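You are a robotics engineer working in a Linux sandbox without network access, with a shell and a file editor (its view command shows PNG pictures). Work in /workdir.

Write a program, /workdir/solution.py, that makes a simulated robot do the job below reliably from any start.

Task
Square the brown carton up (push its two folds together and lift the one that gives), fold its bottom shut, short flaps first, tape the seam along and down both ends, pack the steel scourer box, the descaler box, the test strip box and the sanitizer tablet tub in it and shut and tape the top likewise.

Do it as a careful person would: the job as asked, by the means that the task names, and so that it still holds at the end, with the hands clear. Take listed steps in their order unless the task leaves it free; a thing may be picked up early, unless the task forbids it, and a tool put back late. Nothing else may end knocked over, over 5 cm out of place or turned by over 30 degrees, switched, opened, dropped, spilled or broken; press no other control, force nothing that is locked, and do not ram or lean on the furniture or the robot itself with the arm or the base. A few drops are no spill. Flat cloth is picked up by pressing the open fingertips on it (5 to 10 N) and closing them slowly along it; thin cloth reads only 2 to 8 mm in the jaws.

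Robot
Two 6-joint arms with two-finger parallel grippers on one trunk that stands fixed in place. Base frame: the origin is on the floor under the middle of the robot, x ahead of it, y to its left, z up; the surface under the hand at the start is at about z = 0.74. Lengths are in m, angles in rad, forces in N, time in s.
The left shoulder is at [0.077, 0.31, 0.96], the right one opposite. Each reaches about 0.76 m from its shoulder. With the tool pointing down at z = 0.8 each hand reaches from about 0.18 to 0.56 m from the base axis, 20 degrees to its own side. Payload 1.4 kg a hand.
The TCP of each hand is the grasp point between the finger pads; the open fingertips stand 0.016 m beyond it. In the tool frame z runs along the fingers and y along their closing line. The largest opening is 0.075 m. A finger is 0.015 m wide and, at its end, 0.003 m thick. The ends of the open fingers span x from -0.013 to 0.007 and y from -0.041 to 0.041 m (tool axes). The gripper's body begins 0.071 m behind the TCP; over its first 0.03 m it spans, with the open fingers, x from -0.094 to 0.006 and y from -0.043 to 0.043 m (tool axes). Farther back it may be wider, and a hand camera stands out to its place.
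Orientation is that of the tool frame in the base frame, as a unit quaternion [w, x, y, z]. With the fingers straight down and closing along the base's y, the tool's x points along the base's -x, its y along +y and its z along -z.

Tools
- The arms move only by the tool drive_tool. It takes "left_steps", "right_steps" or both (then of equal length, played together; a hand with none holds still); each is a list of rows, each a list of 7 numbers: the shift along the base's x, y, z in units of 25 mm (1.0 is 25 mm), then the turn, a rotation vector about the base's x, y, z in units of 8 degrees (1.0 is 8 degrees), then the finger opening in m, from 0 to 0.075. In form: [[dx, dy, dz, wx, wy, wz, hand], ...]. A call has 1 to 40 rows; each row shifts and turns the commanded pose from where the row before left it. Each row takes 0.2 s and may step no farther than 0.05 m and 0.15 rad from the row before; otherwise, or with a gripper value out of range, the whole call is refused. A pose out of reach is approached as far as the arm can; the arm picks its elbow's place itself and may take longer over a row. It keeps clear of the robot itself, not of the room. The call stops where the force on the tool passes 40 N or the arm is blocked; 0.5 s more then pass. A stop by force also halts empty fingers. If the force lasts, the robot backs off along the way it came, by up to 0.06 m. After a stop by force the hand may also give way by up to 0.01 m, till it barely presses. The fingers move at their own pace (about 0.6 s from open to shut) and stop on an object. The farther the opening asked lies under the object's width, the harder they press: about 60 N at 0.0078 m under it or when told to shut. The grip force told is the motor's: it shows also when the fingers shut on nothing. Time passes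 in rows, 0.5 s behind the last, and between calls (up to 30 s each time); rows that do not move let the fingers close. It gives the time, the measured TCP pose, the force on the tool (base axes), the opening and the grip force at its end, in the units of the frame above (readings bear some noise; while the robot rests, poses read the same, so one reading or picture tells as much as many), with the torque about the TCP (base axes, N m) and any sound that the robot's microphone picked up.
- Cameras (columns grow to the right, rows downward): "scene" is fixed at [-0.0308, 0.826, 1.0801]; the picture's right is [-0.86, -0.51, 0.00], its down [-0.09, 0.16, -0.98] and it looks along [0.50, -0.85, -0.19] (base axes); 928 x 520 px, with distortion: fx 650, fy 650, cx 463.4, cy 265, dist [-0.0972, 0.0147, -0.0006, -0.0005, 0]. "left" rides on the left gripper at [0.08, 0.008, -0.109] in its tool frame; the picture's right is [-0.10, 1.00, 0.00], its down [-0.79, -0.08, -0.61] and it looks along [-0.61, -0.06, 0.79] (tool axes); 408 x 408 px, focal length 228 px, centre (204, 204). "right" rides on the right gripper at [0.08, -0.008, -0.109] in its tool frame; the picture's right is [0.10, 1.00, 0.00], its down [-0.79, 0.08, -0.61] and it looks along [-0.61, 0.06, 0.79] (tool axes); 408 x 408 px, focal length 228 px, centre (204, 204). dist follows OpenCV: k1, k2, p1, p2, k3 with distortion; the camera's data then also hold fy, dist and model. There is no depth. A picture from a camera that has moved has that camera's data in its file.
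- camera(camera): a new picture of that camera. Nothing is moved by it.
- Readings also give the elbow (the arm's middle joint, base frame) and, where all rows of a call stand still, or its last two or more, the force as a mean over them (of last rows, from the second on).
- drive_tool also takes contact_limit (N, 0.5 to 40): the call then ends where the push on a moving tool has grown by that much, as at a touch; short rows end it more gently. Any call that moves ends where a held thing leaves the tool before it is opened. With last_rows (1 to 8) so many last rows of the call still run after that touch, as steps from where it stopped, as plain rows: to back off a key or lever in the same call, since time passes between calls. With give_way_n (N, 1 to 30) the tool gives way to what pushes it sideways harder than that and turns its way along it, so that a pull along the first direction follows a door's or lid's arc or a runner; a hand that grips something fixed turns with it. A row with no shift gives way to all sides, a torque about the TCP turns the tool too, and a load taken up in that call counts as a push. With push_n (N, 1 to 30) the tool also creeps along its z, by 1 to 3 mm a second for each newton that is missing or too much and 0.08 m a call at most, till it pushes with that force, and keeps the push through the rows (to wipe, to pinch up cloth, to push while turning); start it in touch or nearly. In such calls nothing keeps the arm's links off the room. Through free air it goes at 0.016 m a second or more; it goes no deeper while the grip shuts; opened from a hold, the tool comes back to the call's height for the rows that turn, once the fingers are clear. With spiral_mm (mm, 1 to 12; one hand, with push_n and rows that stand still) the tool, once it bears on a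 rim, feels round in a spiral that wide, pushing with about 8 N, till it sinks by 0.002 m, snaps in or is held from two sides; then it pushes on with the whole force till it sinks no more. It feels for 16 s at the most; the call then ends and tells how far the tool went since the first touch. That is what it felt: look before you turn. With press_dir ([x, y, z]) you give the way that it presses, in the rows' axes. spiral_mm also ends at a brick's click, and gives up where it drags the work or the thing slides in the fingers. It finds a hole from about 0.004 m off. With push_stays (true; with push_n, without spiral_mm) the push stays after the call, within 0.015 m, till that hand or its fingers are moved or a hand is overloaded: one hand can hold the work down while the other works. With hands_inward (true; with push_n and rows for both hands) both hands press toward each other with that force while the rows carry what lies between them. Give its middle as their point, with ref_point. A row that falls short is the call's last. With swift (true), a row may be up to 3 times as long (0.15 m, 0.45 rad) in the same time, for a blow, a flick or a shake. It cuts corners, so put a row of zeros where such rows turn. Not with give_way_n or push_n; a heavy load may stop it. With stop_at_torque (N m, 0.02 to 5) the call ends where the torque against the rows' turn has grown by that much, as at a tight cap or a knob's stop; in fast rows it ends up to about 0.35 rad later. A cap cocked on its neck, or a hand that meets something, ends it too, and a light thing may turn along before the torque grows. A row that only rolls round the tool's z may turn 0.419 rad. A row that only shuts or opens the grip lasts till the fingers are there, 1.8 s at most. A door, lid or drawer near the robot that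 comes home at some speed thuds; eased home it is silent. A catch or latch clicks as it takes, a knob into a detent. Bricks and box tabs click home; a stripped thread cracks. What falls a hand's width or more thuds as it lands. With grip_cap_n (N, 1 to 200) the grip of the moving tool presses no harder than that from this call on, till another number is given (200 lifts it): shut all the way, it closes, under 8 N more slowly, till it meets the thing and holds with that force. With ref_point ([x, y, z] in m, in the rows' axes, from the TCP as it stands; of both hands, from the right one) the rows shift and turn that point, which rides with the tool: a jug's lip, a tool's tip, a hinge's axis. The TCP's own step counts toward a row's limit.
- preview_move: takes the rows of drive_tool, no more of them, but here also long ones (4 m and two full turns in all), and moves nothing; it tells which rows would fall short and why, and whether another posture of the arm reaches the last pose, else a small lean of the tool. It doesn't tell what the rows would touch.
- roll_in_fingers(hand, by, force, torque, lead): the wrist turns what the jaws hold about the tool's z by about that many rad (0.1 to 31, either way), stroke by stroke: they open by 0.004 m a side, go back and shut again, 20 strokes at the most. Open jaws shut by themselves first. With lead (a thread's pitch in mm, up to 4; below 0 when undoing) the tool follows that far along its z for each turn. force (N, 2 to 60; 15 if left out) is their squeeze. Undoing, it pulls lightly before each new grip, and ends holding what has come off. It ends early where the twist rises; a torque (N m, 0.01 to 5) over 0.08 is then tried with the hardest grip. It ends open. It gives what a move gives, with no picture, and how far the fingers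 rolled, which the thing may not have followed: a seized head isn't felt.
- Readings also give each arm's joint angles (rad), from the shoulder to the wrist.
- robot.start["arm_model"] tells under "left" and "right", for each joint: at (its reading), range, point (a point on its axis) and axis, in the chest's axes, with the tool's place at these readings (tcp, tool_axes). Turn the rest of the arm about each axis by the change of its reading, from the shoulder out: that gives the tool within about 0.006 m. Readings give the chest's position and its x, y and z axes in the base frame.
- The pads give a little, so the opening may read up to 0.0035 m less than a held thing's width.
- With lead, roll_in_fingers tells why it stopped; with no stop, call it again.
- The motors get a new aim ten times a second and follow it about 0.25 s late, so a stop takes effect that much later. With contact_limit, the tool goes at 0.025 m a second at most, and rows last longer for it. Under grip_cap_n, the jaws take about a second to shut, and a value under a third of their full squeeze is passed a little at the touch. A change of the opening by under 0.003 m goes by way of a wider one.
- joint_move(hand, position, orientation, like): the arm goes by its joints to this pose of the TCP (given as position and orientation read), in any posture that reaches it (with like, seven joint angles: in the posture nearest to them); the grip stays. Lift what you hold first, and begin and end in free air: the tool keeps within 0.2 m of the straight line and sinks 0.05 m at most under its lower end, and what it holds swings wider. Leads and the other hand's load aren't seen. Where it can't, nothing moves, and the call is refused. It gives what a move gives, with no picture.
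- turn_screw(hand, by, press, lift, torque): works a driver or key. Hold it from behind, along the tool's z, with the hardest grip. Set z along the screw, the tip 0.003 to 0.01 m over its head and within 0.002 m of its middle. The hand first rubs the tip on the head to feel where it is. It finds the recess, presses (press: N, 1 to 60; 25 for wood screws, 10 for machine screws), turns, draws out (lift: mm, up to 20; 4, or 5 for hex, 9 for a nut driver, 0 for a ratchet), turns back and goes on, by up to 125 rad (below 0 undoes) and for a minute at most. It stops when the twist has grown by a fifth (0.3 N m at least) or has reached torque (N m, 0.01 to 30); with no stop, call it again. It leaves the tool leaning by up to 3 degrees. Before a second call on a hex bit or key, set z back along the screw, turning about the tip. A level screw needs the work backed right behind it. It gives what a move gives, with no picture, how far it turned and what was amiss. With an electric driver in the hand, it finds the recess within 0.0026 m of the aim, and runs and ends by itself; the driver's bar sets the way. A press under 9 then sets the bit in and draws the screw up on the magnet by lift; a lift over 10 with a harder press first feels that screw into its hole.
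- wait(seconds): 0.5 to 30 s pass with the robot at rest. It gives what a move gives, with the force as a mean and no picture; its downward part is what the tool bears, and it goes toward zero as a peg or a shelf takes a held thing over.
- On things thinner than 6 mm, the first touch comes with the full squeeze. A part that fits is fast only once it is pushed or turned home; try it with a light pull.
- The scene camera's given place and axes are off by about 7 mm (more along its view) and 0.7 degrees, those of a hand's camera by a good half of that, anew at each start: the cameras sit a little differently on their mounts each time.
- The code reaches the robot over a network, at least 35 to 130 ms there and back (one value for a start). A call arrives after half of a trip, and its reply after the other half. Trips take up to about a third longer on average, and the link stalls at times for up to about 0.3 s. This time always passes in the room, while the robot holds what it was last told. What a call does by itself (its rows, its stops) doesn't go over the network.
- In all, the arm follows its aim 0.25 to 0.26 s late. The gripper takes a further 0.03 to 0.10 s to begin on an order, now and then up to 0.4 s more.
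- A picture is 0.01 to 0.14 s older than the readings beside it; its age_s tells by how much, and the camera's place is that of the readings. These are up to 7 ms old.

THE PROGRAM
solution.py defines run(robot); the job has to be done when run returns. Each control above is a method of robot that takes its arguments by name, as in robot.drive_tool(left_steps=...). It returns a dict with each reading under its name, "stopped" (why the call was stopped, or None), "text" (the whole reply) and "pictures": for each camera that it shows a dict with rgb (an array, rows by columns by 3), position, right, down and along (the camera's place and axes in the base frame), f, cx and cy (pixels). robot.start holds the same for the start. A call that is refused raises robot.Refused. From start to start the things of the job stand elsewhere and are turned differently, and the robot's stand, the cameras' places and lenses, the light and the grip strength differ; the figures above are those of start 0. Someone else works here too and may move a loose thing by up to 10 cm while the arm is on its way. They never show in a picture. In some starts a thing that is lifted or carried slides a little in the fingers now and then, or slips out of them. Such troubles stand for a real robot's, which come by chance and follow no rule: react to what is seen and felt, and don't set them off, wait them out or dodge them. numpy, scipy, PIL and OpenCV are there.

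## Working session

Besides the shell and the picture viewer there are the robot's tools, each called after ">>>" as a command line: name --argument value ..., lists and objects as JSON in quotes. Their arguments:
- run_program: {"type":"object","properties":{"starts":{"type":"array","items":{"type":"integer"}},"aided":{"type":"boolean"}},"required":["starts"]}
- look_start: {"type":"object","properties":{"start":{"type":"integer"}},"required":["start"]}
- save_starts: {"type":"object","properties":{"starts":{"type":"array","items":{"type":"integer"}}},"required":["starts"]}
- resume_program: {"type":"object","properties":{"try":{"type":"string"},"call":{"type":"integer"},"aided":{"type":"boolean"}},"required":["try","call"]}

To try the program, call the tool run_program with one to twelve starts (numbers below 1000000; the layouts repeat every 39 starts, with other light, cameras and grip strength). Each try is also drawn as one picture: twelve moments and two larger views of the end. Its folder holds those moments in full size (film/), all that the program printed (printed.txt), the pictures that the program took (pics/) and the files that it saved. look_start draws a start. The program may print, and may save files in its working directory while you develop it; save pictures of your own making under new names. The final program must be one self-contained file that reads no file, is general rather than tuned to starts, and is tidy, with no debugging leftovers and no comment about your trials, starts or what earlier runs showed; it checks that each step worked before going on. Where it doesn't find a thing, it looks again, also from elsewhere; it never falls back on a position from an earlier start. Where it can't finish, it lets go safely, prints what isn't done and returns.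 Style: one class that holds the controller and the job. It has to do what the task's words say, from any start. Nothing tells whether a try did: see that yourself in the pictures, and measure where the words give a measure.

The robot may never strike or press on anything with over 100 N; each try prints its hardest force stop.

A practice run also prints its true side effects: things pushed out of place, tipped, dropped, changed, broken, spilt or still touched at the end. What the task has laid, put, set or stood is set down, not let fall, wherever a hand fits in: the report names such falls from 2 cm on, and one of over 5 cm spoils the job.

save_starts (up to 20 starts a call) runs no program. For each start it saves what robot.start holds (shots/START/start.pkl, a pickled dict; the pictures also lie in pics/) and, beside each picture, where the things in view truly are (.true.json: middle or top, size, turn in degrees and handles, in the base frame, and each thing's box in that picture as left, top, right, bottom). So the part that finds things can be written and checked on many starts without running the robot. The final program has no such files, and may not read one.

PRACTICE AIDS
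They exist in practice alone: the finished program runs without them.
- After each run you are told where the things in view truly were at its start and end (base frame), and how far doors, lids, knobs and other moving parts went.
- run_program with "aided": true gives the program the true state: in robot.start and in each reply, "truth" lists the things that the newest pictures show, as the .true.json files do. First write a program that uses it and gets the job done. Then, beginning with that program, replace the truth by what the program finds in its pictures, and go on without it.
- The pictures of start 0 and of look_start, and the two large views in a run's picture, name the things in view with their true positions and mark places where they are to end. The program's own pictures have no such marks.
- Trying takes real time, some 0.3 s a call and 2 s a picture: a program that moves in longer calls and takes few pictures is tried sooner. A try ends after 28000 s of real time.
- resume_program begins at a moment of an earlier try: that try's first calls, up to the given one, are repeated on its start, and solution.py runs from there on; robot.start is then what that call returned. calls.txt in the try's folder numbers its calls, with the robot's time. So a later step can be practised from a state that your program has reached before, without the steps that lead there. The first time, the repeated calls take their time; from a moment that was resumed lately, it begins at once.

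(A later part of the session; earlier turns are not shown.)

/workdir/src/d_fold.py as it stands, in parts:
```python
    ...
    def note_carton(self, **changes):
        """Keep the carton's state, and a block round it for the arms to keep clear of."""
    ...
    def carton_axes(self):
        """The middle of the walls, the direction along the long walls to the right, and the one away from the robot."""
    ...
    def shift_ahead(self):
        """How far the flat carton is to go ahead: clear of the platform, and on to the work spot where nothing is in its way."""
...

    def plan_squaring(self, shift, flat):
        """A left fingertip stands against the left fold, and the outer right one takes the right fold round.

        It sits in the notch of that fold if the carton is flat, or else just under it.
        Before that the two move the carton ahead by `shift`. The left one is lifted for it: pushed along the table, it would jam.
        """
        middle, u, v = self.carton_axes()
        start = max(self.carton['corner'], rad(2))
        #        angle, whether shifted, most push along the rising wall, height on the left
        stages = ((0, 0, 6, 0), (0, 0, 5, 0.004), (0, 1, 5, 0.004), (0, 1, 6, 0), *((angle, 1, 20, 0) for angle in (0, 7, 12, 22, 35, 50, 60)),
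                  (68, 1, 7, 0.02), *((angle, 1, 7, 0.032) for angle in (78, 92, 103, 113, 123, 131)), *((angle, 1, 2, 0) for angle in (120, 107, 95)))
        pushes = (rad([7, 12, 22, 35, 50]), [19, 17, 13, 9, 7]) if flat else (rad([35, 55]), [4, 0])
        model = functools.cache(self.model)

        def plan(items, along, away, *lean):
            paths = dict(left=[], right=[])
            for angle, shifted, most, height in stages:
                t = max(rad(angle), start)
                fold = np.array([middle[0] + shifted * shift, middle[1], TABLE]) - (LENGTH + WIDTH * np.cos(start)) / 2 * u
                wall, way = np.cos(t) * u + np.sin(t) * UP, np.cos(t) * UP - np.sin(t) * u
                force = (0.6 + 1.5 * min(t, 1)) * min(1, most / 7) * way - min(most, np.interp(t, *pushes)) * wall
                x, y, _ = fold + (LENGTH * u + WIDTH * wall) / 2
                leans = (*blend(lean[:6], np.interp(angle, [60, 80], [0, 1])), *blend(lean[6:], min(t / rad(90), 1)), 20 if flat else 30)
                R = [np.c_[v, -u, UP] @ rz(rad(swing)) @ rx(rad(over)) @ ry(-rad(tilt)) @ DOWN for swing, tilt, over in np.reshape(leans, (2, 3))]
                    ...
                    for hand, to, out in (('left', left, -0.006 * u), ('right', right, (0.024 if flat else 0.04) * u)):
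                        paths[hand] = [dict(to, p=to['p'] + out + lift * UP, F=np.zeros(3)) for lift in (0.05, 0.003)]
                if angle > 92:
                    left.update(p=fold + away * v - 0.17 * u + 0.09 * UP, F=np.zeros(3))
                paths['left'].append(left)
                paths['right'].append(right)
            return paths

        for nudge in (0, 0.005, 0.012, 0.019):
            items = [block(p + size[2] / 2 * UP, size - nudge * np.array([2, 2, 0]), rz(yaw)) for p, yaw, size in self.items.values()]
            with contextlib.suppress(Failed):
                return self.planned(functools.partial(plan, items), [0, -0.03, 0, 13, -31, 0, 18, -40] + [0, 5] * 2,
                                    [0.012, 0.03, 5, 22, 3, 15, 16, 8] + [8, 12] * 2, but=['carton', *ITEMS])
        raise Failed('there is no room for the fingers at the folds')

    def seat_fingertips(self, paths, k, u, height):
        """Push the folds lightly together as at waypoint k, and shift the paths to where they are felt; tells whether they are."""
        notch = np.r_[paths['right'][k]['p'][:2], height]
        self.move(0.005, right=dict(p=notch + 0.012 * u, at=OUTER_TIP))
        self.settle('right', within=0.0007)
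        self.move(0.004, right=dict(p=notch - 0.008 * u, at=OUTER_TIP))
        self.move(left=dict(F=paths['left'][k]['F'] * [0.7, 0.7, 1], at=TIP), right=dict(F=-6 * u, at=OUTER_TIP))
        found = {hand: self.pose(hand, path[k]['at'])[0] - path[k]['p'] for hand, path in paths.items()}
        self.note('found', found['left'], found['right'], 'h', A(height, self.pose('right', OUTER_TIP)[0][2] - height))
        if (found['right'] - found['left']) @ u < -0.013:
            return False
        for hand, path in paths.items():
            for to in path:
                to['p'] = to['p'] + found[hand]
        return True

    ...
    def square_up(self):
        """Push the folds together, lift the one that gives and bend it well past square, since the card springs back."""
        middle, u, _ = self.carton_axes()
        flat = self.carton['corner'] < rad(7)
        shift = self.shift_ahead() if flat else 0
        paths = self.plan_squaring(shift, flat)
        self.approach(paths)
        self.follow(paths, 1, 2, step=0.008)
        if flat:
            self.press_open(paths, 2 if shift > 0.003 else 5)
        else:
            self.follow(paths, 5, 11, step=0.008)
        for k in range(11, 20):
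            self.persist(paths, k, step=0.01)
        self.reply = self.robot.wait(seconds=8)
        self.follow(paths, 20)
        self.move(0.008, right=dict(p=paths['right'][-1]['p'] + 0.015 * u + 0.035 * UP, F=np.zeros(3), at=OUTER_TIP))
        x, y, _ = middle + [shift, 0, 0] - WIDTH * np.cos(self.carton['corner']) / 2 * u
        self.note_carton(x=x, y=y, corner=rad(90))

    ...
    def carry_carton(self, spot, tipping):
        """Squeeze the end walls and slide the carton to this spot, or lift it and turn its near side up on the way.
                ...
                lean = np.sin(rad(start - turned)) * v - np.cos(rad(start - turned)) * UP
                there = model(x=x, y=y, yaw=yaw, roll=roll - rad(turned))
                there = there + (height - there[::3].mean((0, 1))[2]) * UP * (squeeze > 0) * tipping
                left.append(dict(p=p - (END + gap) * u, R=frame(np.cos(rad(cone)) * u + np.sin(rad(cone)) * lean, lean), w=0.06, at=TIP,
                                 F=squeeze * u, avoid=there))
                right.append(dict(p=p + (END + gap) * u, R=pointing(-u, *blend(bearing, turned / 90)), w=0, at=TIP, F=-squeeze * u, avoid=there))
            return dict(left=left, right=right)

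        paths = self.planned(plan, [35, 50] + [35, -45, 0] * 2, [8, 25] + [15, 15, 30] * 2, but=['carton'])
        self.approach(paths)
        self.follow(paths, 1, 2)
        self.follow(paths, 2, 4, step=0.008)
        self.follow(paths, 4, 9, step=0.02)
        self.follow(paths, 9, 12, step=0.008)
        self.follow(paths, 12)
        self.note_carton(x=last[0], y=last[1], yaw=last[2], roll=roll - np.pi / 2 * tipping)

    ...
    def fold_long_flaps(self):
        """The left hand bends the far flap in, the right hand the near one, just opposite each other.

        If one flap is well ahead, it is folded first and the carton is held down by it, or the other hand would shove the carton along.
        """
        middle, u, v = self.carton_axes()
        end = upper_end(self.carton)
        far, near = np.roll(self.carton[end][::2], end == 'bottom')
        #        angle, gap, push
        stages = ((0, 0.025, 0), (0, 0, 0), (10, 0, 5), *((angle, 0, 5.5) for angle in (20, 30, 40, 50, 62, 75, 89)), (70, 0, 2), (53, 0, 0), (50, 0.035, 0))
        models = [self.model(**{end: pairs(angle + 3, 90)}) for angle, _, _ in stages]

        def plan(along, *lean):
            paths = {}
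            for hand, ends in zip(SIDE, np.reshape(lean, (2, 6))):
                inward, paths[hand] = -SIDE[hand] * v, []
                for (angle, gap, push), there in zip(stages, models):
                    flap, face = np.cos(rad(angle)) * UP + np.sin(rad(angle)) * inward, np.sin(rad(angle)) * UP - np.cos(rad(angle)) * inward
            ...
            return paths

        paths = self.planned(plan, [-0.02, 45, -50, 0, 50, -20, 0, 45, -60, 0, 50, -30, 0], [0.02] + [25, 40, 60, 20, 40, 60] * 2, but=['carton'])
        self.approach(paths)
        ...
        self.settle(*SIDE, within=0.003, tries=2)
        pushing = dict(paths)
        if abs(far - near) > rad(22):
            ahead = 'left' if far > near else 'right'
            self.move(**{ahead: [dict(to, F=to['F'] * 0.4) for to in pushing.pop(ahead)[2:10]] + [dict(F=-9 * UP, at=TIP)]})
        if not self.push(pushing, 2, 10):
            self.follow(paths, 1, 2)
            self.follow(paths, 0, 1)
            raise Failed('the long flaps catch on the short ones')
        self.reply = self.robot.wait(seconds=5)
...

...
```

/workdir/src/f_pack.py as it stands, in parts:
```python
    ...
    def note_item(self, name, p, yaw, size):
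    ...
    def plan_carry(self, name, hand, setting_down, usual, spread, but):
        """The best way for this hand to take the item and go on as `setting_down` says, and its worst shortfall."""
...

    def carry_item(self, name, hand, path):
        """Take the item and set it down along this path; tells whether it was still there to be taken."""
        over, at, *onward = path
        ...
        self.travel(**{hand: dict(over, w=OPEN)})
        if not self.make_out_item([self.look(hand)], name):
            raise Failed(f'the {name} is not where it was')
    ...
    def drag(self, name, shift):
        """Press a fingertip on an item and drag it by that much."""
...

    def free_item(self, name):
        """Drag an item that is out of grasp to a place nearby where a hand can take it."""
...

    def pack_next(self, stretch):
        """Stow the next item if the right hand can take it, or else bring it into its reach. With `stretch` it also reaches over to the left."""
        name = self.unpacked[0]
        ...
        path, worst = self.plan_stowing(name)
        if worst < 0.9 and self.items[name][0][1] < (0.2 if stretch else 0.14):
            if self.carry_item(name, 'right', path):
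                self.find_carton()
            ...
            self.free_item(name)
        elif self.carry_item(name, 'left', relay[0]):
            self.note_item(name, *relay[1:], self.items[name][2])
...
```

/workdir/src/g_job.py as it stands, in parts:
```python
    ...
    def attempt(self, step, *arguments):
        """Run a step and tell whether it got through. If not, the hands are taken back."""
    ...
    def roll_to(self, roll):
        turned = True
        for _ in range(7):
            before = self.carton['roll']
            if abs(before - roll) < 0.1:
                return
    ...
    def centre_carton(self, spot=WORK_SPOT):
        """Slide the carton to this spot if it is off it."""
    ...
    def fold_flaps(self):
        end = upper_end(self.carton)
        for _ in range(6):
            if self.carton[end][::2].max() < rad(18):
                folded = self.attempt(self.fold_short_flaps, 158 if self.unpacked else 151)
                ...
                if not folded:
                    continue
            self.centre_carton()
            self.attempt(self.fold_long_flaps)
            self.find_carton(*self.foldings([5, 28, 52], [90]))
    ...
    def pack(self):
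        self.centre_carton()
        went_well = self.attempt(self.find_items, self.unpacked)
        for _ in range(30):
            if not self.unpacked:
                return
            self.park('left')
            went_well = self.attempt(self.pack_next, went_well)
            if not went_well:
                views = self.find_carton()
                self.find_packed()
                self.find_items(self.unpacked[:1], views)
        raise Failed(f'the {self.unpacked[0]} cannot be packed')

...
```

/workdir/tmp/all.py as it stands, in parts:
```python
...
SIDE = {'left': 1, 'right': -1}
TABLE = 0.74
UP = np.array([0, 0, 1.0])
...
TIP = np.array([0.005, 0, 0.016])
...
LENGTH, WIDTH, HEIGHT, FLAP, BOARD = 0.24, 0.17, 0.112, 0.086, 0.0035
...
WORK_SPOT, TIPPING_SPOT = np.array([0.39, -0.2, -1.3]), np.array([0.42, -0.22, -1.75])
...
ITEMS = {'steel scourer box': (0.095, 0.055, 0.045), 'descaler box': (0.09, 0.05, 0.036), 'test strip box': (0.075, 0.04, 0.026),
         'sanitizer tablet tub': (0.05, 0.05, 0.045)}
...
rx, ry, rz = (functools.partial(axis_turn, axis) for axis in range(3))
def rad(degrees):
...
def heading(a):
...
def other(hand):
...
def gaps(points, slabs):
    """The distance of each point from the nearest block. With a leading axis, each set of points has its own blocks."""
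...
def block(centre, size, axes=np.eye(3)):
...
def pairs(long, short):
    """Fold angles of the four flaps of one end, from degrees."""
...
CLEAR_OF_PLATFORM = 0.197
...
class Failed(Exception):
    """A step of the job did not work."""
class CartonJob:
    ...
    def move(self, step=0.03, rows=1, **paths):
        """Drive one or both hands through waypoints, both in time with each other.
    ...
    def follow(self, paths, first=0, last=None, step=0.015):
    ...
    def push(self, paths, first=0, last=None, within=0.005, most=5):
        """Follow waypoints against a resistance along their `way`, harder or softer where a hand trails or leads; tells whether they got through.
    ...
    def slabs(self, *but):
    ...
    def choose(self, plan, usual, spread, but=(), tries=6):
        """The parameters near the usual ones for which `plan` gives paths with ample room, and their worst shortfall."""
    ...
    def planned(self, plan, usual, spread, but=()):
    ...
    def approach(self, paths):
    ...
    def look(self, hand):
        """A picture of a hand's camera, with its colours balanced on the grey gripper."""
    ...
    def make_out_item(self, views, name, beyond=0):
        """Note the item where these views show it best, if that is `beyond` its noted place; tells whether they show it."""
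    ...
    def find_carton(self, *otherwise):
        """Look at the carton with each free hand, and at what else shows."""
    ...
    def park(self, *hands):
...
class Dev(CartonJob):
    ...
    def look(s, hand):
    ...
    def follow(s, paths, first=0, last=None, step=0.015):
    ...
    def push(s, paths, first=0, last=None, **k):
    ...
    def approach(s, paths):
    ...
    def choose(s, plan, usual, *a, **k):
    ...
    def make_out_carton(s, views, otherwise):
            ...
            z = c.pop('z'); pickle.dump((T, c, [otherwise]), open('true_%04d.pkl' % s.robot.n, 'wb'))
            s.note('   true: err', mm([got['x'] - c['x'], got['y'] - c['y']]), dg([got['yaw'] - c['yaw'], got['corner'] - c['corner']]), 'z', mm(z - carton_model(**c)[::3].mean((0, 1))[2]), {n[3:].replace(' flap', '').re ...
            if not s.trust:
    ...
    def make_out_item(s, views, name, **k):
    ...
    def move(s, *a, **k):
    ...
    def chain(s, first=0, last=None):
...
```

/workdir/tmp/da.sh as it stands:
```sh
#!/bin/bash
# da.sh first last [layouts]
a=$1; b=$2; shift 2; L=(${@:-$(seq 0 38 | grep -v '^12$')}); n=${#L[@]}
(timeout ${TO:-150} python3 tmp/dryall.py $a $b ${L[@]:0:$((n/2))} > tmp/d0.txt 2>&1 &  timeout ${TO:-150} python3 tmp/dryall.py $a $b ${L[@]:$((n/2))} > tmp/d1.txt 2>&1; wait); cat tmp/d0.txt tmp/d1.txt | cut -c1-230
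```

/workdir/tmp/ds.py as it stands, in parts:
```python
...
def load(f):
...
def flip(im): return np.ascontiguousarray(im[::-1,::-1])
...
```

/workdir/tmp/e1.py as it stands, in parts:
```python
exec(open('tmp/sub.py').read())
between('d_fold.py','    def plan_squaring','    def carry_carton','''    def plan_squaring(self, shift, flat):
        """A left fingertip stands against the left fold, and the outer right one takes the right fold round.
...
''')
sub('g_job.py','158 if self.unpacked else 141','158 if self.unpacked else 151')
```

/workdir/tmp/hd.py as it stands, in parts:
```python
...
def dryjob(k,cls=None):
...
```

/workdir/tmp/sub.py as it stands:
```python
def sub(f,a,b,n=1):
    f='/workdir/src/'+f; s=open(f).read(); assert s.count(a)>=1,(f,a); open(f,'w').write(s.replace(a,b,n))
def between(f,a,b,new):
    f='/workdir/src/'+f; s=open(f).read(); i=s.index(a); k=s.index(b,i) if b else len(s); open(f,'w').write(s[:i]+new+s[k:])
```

View /workdir/tmp/a.png

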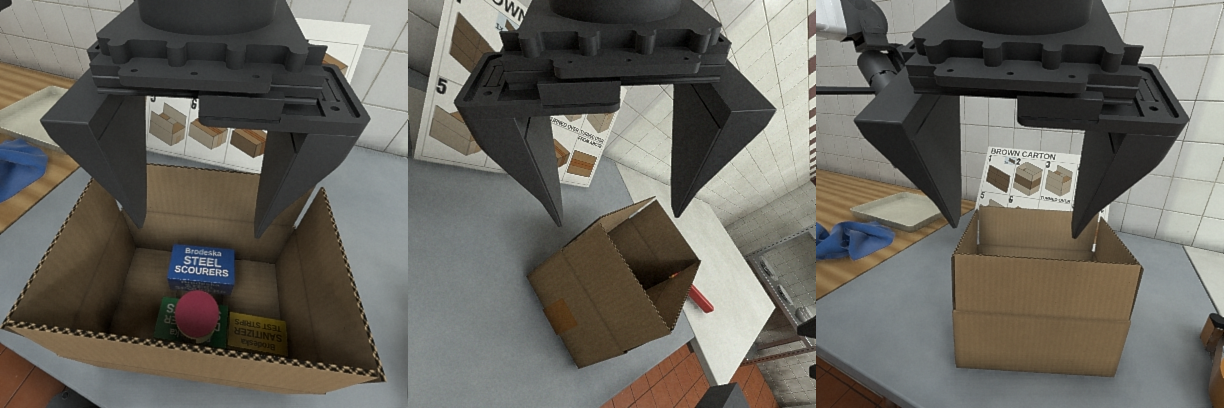

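```bash
cd /workdir && awk '/== 4/,/== 6/' runs/074_start23/log.txt | grep -E '^==|true: err|push|plan (fold_long|carry_c|turn_r|tape)|tape [#.]' | sed -E "s/ +/ /g; s/(plan [a-z_]+) .*\|/\1/; s/true: err//; s/'left wall': [0-9]+,?//; s/'//g" | cut -c1-130 | head -48; cat tmp/dryall.py
```

```text
== 4 folding its bottom shut
 92  [1, 8] [0, 0] z -1 {left b: 101,  right b: 99}
 92 plan fold_long_flaps 0.50 2.5s 
 111 push True 15 calls l [10, 7, -7] [-0.1, -0.0, -9.5] r [-4, -2, -5] [0.0, 0.0, -3.5]
 117  [2, 8] [0, 0] z -1 {back b: 20, front b: 45, left b: 101,  right b: 98}
 117 plan carry_carton 0.06 0.3s 
 127  [0, 8] [0, 0] z -1 {back b: 20, front b: 45, left b: 101,  right b: 97}
 127 plan fold_long_flaps 0.05 1.4s 
 141 push True 10 calls l [28, 13, 0] [-0.0, -0.0, -5.2]
 147  [0, 8] [0, 0] z -1 {back b: 20, front b: 54, front top: 7, left b: 101,  right b: 97}
 147 plan carry_carton 0.06 0.3s 
 157  [0, 8] [1, 0] z -1 {back b: 20, front b: 54, front top: 6, left b: 101,  right b: 97}
 157 plan fold_long_flaps 0.04 7.2s 
 174 push True 12 calls l [32, 12, 2] [-0.1, -0.0, -6.8]
 180  [0, 8] [1, 0] z -1 {back b: 20, front b: 54, front top: 7, left b: 101,  right b: 97}
 180 plan carry_carton 0.06 0.3s 
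 190  [0, 8] [1, 1] z -1 {back b: 20, front b: 54, front top: 6, left b: 101,  right b: 97}
 190 plan fold_long_flaps 0.04 7.9s 
 207 push True 12 calls l [34, 12, 2] [-0.1, -0.0, -7.2]
 213  [0, 8] [0, 0] z -1 {back b: 20, front b: 54, front top: 7, left b: 100,  right b: 97}
 213 plan carry_carton 0.06 0.4s 
 223  [0, 8] [0, 1] z -1 {back b: 20, front b: 54, front top: 6, left b: 100,  right b: 97}
 223 plan fold_long_flaps 0.05 6.5s 
 242 push True 14 calls l [34, 13, 1] [-0.1, -0.0, -7.9]
 248  [0, 9] [0, 0] z 0 {back b: 20, front b: 54, front top: 8, left b: 100,  right b: 97}
 248 plan carry_carton 0.06 0.4s 
 258  [0, 8] [0, 0] z -1 {back b: 20, front b: 54, front top: 6, left b: 100,  right b: 97}
 258 plan fold_long_flaps 0.08 5.7s 
 275 push True 12 calls l [-6, 5, -3] [-0.1, -0.0, -6.4]
 281  [0, 8] [0, 0] z -1 {back b: 53, front b: 54, front top: 7, left b: 100,  right b: 97}
== 5 taping its bottom
 293 push True 3 calls l [-7, 5, -4] [0.0, 0.0, -7.6]
 306  [2, 7] [0, 0] z -1 {back b: 91, front b: 91, front top: 7, left b: 100,  right b: 98}
 306 tape #######....
 333  [1, 8] [0, 0] z -1 {back b: 91, front b: 91, front top: 7, left b: 100,  right b: 98}
 333 plan turn_round 0.23 0.5s 
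 339  [1, 7] [0, 0] z -1 {back b: 91, front b: 91, left b: 100,  right b: 98}
 339 plan turn_round 0.25 0.5s 
 345  [2, 7] [1, 0] z -1 {back b: 91, front b: 91, front top: 7, left b: 100,  right b: 97}
 362  [4, 9] [1, 0] z -1 {back b: 91, front b: 91, front top: 7, left b: 100,  right b: 97}
 362 tape ###########
 389  [2, 8] [0, 0] z -1 {back b: 91, front b: 91, front top: 7, left b: 100,  right b: 97}
== 6 standing it upright
exec(open('/workdir/tmp/hd.py').read())
# dryall.py first last layouts...
first,last=map(int,sys.argv[1:3]); ks=list(map(int,sys.argv[3:]))
if len(ks)==1: LOG=sys.stdout
def shows_tape(views,points,across): return np.ones(len(points),bool)
class D(Dev):
    def look_at(s,*a,**k):
        try: return Dev.look_at(s,*a,**k)
        except Failed: print('(no look',k,end=') '); raise
    def attempt(s,step,*a):
        try: step(*a)
        except Failed:
            if 1 or getattr(s,'once',0): raise
            s.once=1; print('(carry)',end=' '); return False
        return True
    def shift_ahead(s): x=Dev.shift_ahead(s); print('shift',mm(x),end=' '); return x
    def drag(s,name,shift): print('(drag',name[:4],mm(s.items[name][0][:2]),mm(shift[:2]),end=') '); Dev.drag(s,name,shift)
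for k in ks:
    j=dryjob(k,D); t=time.time(); j.worst={}; print(k,end=' ')
    try:
        if first>2:
            j.chain(1,2); j.squared=True; x,y,yaw=j.spot(WORK_SPOT); j.note_carton(x=x,y=y,yaw=yaw,corner=np.pi/2,roll=-np.pi if first<7 else -2*np.pi,bottom=pairs(0,0) if first<5 else pairs(90,90))
            if first==6: j.note_carton(roll=-np.pi)
            if first>7: j.unpacked=[]; [j.obstacles.pop(n) for n in ITEMS]
        if os.environ.get('OFF'): j.note_carton(x=j.carton['x']+.055,y=j.carton['y']+.02,yaw=j.carton['yaw']+.1)
        j.chain(first,last); out='ok'
    except Failed as e: out=f'FAIL {j.stage}: {e} '+str([f.name for f in traceback.extract_tb(e.__traceback__)][2:])
    print(out,'spot',mm([j.carton['x'],j.carton['y']]),dg(j.carton['yaw']),'%.0fs sim %.0f'%(time.time()-t,j.robot.t),*[f'| {n} {w:.1f} {y}' for n,(w,y) in j.worst.items() if w>.7],flush=True)
```

```bash
cd /workdir && for d in runs/07[014]_*; do echo -n "${d#runs/} "; awk '/== 2/,/== 3/' $d/log.txt | grep -E 'plan plan_squ|found|span' | head -9 | awk '/plan plan/{n++; w=$(NF); for(i=1;i<=NF;i++) if($i=="|") l=$(i+1); o=$8} /found/{ if(!f++) printf "n%d lack %s over %s ", n,l,o; printf "L%s%s%s ", $3,$4,$5} /span/{printf "span%s ", $3}'; echo; done | cut -c1-120 | paste - - | column -t -s$'\t' | cut -c1-200
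```

```text
bash: column: command not found
```

```bash
cd /workdir && for d in runs/07[14]_*; do echo -n "${d#runs/07} "; awk '/== 2/,/== 3/' $d/log.txt | grep -E 'plan plan_squ|found|span' | head -7 | awk '/plan plan/{n++; for(i=1;i<=NF;i++) if($i=="|") l=$(i+1); o=$8} /found/{ if(!f++) printf "n%d %s ov%s ", n,l,o; printf "Lz%s ", $5} /span/{printf "sp%s ", $3}' | tr -d '[]'; echo; done | sed 's/_start/s/' | cut -c1-70 | paste - - -
```

```text
1s0 n1 0.00 ov-31 Lz0 sp3 	1s1 n1 0.01 ov-31 Lz-1 sp2 	1s14 n1 0.14 ov-31 Lz-1 Lz-1 sp-2 
1s16 n1 0.00 ov-31 Lz0 sp1 	1s17 n1 0.05 ov-30.5 Lz-1 sp0 	1s22 n1 0.35 ov-25 Lz0 sp4 
1s3 n3 0.48 ov-25 Lz2 sp1 	1s30 n1 0.06 ov-31 Lz-1 sp1 	1s34 n1 0.08 ov-28.4 Lz0 sp1 
1s5 n1 0.02 ov-31 Lz0 Lz0 sp4 	1s8 n1 0.20 ov-31 Lz0 sp-2 	1s9 n1 0.00 ov-31 Lz0 sp0 
4s0 n1 0.00 ov-31 Lz0 sp1 	4s1 n1 0.01 ov-31 Lz0 sp1 	4s10 n1 0.00 ov-31 Lz1 sp0 
4s15 n1 0.00 ov-31 Lz0 sp2 	4s20 n1 0.15 ov-29.7 Lz0 sp2 	4s22 n1 0.45 ov-25 Lz1 sp3 
4s23 n1 0.18 ov-26.9 Lz0 sp3 	4s27 n1 0.02 ov-31 Lz0 sp-1 	4s3 n3 0.44 ov-25 Lz1 sp-1 
4s4 n2 0.98 ov-25 Lz6 sp-103 Lz3 Lz3 Lz3 	4s6 n1 0.01 ov-31 Lz-1 sp0 	4s7 n1 0.02 ov-31 Lz0 sp2 
```

```bash
cd /workdir && python3 - <<'E'
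exec(open('/workdir/tmp/sub.py').read())
sub('d_fold.py','''    def plan_squaring(self, shift, flat):
        """A left fingertip stands against the left fold, and the outer right one takes the right fold round.
''','''    def plan_squaring(self, shift, flat, nudge):
        """A left fingertip stands against the left fold, and the outer right one takes the right fold round. Items may give way by `nudge`.
''')
sub('d_fold.py','''        model = functools.cache(self.model)

        def plan(items, along, away, *lean):''','''        model = functools.cache(self.model)
        items = [block(p + size[2] / 2 * UP, size - nudge * np.array([2, 2, 0]), rz(yaw)) for p, yaw, size in self.items.values()]

        def plan(along, away, *lean):''')
between('d_fold.py','        for nudge in (0, 0.005, 0.012, 0.019):','    def seat_fingertips','''        x, worst = self.choose(plan, [0, -0.03, 0, 13, -31, 0, 18, -40] + [0, 5] * 2, [0.012, 0.03, 5, 22, 3, 15, 16, 8] + [8, 12] * 2,
                               but=['carton', *ITEMS], tries=4)
        return plan(*x), worst

    def clear_fold(self, shift):
        """Drag the item that is nearest to the carton's left fold out of the left hand's way."""
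        middle, u, _ = self.carton_axes()
        fold = np.r_[middle[:2], TABLE + 0.01] - (LENGTH + WIDTH * np.cos(self.carton['corner'])) / 2 * u
        spots = np.array([fold + [ahead, 0, 0] - beside * u for ahead in (0, shift / 2, shift) for beside in (0.005, 0.025)])

        def room(name):
            return gaps(spots, np.array(self.obstacles[name])).min()

        nearest = min(self.items, key=room)
        if room(nearest) < 0.04:
            self.drag_off(nearest, lambda: room(nearest) > 0.045)
            self.find_carton()

''')
sub('d_fold.py','''        middle, u, _ = self.carton_axes()
        flat = self.carton['corner'] < rad(7)
        shift = self.shift_ahead() if flat else 0
        paths = self.plan_squaring(shift, flat)
        self.approach(paths)''','''        flat = self.carton['corner'] < rad(7)
        for nudge in (0, 0, 0, 0.005, 0.012, 0.019):
            shift = self.shift_ahead() if flat else 0
            paths, worst = self.plan_squaring(shift, flat, nudge)
            if worst < 0.6 + 20 * nudge:
                break
            if not nudge:
                self.attempt(self.clear_fold, shift)
        else:
            raise Failed('there is no room for the fingers at the folds')
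        middle, u, _ = self.carton_axes()
        self.approach(paths)''')
between('f_pack.py','    def free_item(self','    def pack_next','''    def drag_off(self, name, suits):
        """Drag an item to a free place nearby. `suits` tells whether the item would stand well where it is noted."""
        p, yaw, size = self.items[name]
        nearest, things = self.obstacles[name][0][:, 0].min(), self.slabs(name, 'table', 'platform')
        spine = p + np.outer([-0.5, 0, 0.5], (size[0] - size[1]) * heading(yaw)) + 0.005 * UP

        def cost(shift):
            room = min(gaps(spine + gone * shift, things).min() for gone in (0.5, 1)) - size[1] / 2
            return np.linalg.norm(shift) + 0.7 * np.linalg.norm(p + shift - [0.3, 0.03, TABLE]) + 6 * max(0, 0.008 - room)

        for shift in sorted((far * heading(a) for far in (0.04, 0.06, 0.08, 0.11) for a in rad(np.arange(0, 360, 20))), key=cost):
            if nearest + shift[0] > max(CLEAR_OF_PLATFORM + 0.012, self.edge + 0.01):
                self.note_item(name, p + shift, yaw, size)
                good = suits()
                self.note_item(name, p, yaw, size)
                if good:
                    return self.drag(name, shift)
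        raise Failed(f'there is no room for the {name}')

    def free_item(self, name):
        """Drag an item that is out of grasp to where a hand can take it."""
        self.drag_off(name, lambda: any(self.plan_carry(name, hand, lambda *_: [], [], [12], [])[1] < 0.5 for hand in SIDE))

''')
sub('f_pack.py','''    def carry_item(self, name, hand, path):
        """Take the item and set it down along this path; tells whether it was still there to be taken."""''','''    def carry_item(self, name, hand, path, again):
        """Take the item and set it down along this path; tells whether it was still there to be taken.

        `again` is for an item that has just been sought anew: another one may hide it from the hand above it.
        """''')
sub('f_pack.py',"        if not self.make_out_item([self.look(hand)], name):","        if not self.make_out_item([self.look(hand)], name) and not again:")
sub('f_pack.py','''    def pack_next(self, stretch):
        """Stow the next item if the right hand can take it, or else bring it into its reach. With `stretch` it also reaches over to the left."""''','''    def pack_next(self, again):
        """Stow the next item if the right hand can take it, or else bring it into its reach. `again` tells that the last try failed."""''')
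sub('f_pack.py',"(0.2 if stretch else 0.14)","(0.14 if again else 0.2)")
sub('f_pack.py',"self.carry_item(name, 'right', path)","self.carry_item(name, 'right', path, again)")
sub('f_pack.py',"self.carry_item(name, 'left', relay[0])","self.carry_item(name, 'left', relay[0], again)")
sub('g_job.py','''        went_well = self.attempt(self.find_items, self.unpacked)
        for _ in range(30):
            if not self.unpacked:
                return
            self.park('left')
            went_well = self.attempt(self.pack_next, went_well)
            if not went_well:
                views = self.find_carton()''','''        self.attempt(self.find_items, self.unpacked)
        went_well, failures = True, 0
        for _ in range(30):
            if not self.unpacked or failures > 9:
                break
            self.park('left')
            went_well = self.attempt(self.pack_next, not went_well)
            if not went_well:
                failures += 1
                views = self.find_carton()''')
sub('g_job.py',"        raise Failed(f'the {self.unpacked[0]} cannot be packed')","        if self.unpacked:\n            raise Failed(f'the {self.unpacked[0]} cannot be packed')")
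sub('g_job.py','''        for _ in range(6):
            if self.carton[end][::2].max() < rad(18):''','''        for _ in range(7):
            self.centre_carton()
            if self.carton[end][::2].max() < rad(18):''')
sub('g_job.py','''                    continue
            self.centre_carton()
''','''                    continue
                self.centre_carton()
''')
sub('d_fold.py',"*((angle, 0, 5.5) for angle in (20, 30, 40, 50, 62, 75, 89))","*((angle, 0, 5.5) for angle in (20, 30, 40, 50, 62, 76, 91))")
sub('d_fold.py',"[0.02] + [25, 40, 60, 20, 40, 60] * 2, but=['carton'])","[0.02] + [25, 40, 20, 20, 40, 25] * 2, but=['carton'])")
between('d_fold.py','        pushing = dict(paths)','            self.follow(paths, 1, 2)\n            self.follow(paths, 0, 1)','''        if abs(far - near) > rad(22):
            ahead = 'left' if far > near else 'right'
            self.move(**{ahead: [dict(to, F=to['F'] * 0.4) for to in paths[ahead][2:10]] + [dict(F=-8 * UP, at=TIP)]})
            paths[ahead][2:10] = [dict(paths[ahead][9], F=-8 * UP - to['F'] * [0.7, 0.7, 0]) for to in paths[other(ahead)][2:10]]
        if not self.push(paths, 2, 10):
''')
sub('d_fold.py',"'the long flaps catch on the short ones'","'a long flap does not give'")
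sub('d_fold.py',"paths = self.planned(plan, [35, 50] + [35, -45, 0] * 2, [8, 25] + [15, 15, 30] * 2, but=['carton'])","paths = self.planned(plan, [35, 50] + [35, -45, 0] * 2, ([8, 25] if tipping else [16, 60]) + [15, 15, 30] * 2, but=['carton'])")
E
cat > tmp/t11.py <<'E'
exec(open('/workdir/tmp/hd.py').read())
for x,y,yaw,roll in ((338,-229,-57,1),(305,-257,-57,1),(330,-208,-62,2),(323,-214,-54,2),(300,-180,-80,2),(515,-262,-59,2),(474,-241,-63,2),(460,-130,-90,2)):
    j=dryjob(7); j.chain(1,2); j.squared=True; j.unpacked=[]; [j.obstacles.pop(n) for n in ITEMS]; j.worst={}
    j.note_carton(x=x/1e3,y=y/1e3,yaw=rad(yaw),corner=np.pi/2,roll=-np.pi*roll,bottom=pairs(50,90) if roll==1 else pairs(90,90),top=pairs(50,90)*(roll==2))
    try: j.carry_carton(WORK_SPOT,False); r='ok'
    except Failed as e: r=str(e)
    print(x,y,yaw,r,j.worst.get('carry_carton'),flush=True)
E
python3 tmp/t11.py; (TO=900 tmp/da.sh 1 3 > tmp/dry_sq.txt 2>&1 &)
```

```text
338 -229 -57 ok (np.float64(0.8349248287470288), 'l platform [1, 37] 0.8; l things [9, 21] 0.1')
305 -257 -57 ok (np.float64(0.740906371945239), 'l platform [2, 37] 0.7; l things [5, 14] 0.3')
330 -208 -62 there is no room for the arms (np.float64(1.010535197481713), 'l platform [1, 37] 1.0; l things [2, 3] 0.3')
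323 -214 -54 there is no room for the arms (np.float64(2.3346510595910592), 'l platform [1, 37] 2.3; l things [1, 37] 1.5')
300 -180 -80 ok (np.float64(0.012874714227506441), '')
515 -262 -59 ok (np.float64(0.08982835902304281), '')
474 -241 -63 ok (np.float64(0.0699620240586013), '')
460 -130 -90 ok (np.float64(0.012899093298560094), '')
```

```bash
cd /workdir && python3 - <<'E'
exec(open('/workdir/tmp/ds.py').read())
ims=[]
for run,a,b in (('071_start16',150,160),('071_start30',221,232)):
    row=[]
    for f in sorted(glob.glob(f'/workdir/runs/{run}/view_0[12]*.pkl')):
        v=load(f)
        if a<=v['n']<=b and v['hand']=='right' and len(row)<4:
            row.append(flip(v['rgb'])); print(run,v['n'],v['tag'],v['truth'].get('red tape gun'))
    ims.append(np.hstack(row+[0*row[0]]*(4-len(row))))
cv2.imwrite('/workdir/tmp/a.png',np.vstack(ims)[...,::-1])
E
```

```text
071_start16 151 reach_gun None
071_start16 153 find_gun None
071_start16 155 find_gun {'name': 'red tape gun', 'centre': [0.35, -0.653, 0.767], 'size': [0.307, 0.125, 0.058], 'yaw': 105.0, 'tilt': 176, 'foot_top_z': [0.727, 0.808], 'handles': [[0.357, -0.748, 0.761]]}
071_start16 157 find_gun None
071_start30 223 reach_gun {'name': 'red tape gun', 'centre': [0.512, -0.422, 0.789], 'size': [0.307, 0.125, 0.058], 'yaw': 89.0, 'tilt': 90, 'foot_top_z': [0.676, 0.903], 'handles': [[0.511, -0.516, 0.772]]}
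071_start30 225 find_gun {'name': 'red tape gun', 'centre': [0.512, -0.422, 0.789], 'size': [0.307, 0.125, 0.058], 'yaw': 89.0, 'tilt': 90, 'foot_top_z': [0.676, 0.903], 'handles': [[0.511, -0.515, 0.772]]}
071_start30 227 find_gun {'name': 'red tape gun', 'centre': [0.512, -0.422, 0.789], 'size': [0.307, 0.125, 0.058], 'yaw': 89.0, 'tilt': 90, 'foot_top_z': [0.676, 0.903], 'handles': [[0.511, -0.515, 0.772]]}
071_start30 229 find_gun {'name': 'red tape gun', 'centre': [0.512, -0.422, 0.789], 'size': [0.307, 0.125, 0.058], 'yaw': 89.0, 'tilt': 90, 'foot_top_z': [0.676, 0.903], 'handles': [[0.511, -0.515, 0.772]]}
```

View /workdir/tmp/a.png

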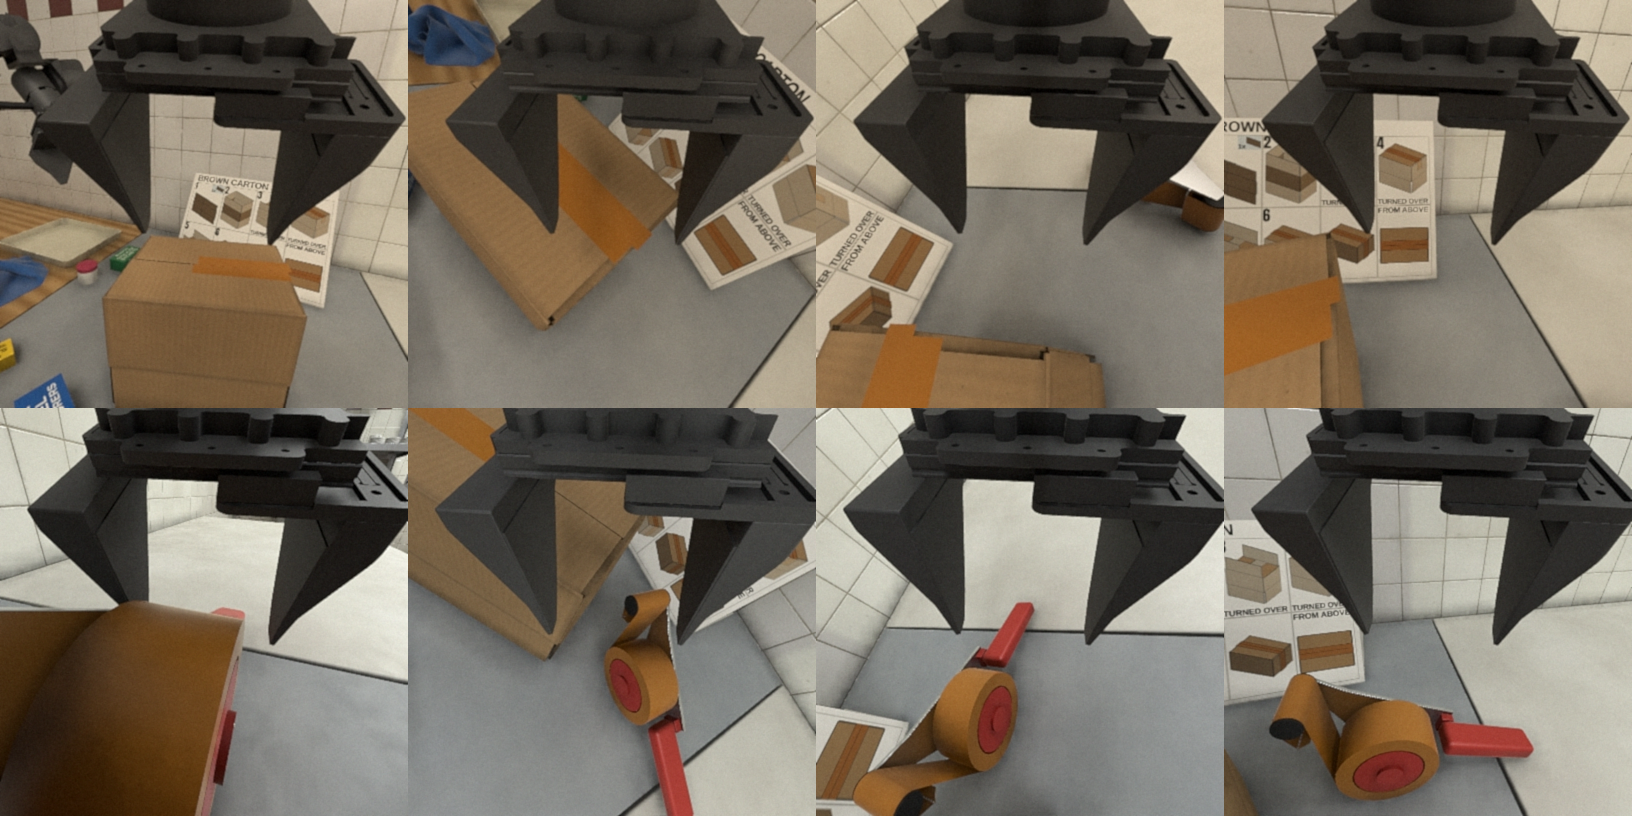

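```bash
cd /workdir; cat tmp/dry_sq.txt 2>/dev/null | tail -50; ls -la tmp/d0.txt tmp/d1.txt; wc -l src/*.py; ps aux | grep python | head
```

```text
-rw-r--r-- 1 agent agent 840 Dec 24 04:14 tmp/d0.txt
-rw-r--r-- 1 agent agent 384 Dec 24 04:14 tmp/d1.txt
   525 src/a_head.py
   196 src/b_ctl.py
   101 src/b_plan.py
   249 src/c_see.py
   353 src/d_fold.py
   177 src/e_tape.py
   196 src/f_pack.py
   134 src/g_job.py
   134 src/z_dev.py
  2065 total
agent    17320  0.0  0.0   7696  3220 ?        S    04:14   0:00 timeout 900 python3 tmp/dryall.py 1 3 0 1 2 3 4 5 6 7 8 9 10 11 13 14 15 16 17 18 19
agent    17321  0.0  0.0   7696  3184 ?        S    04:14   0:00 timeout 900 python3 tmp/dryall.py 1 3 20 21 22 23 24 25 26 27 28 29 30 31 32 33 34 35 36 37 38
agent    17358  0.0  0.0   4320  2684 ?        S    04:14   0:00 grep python
```

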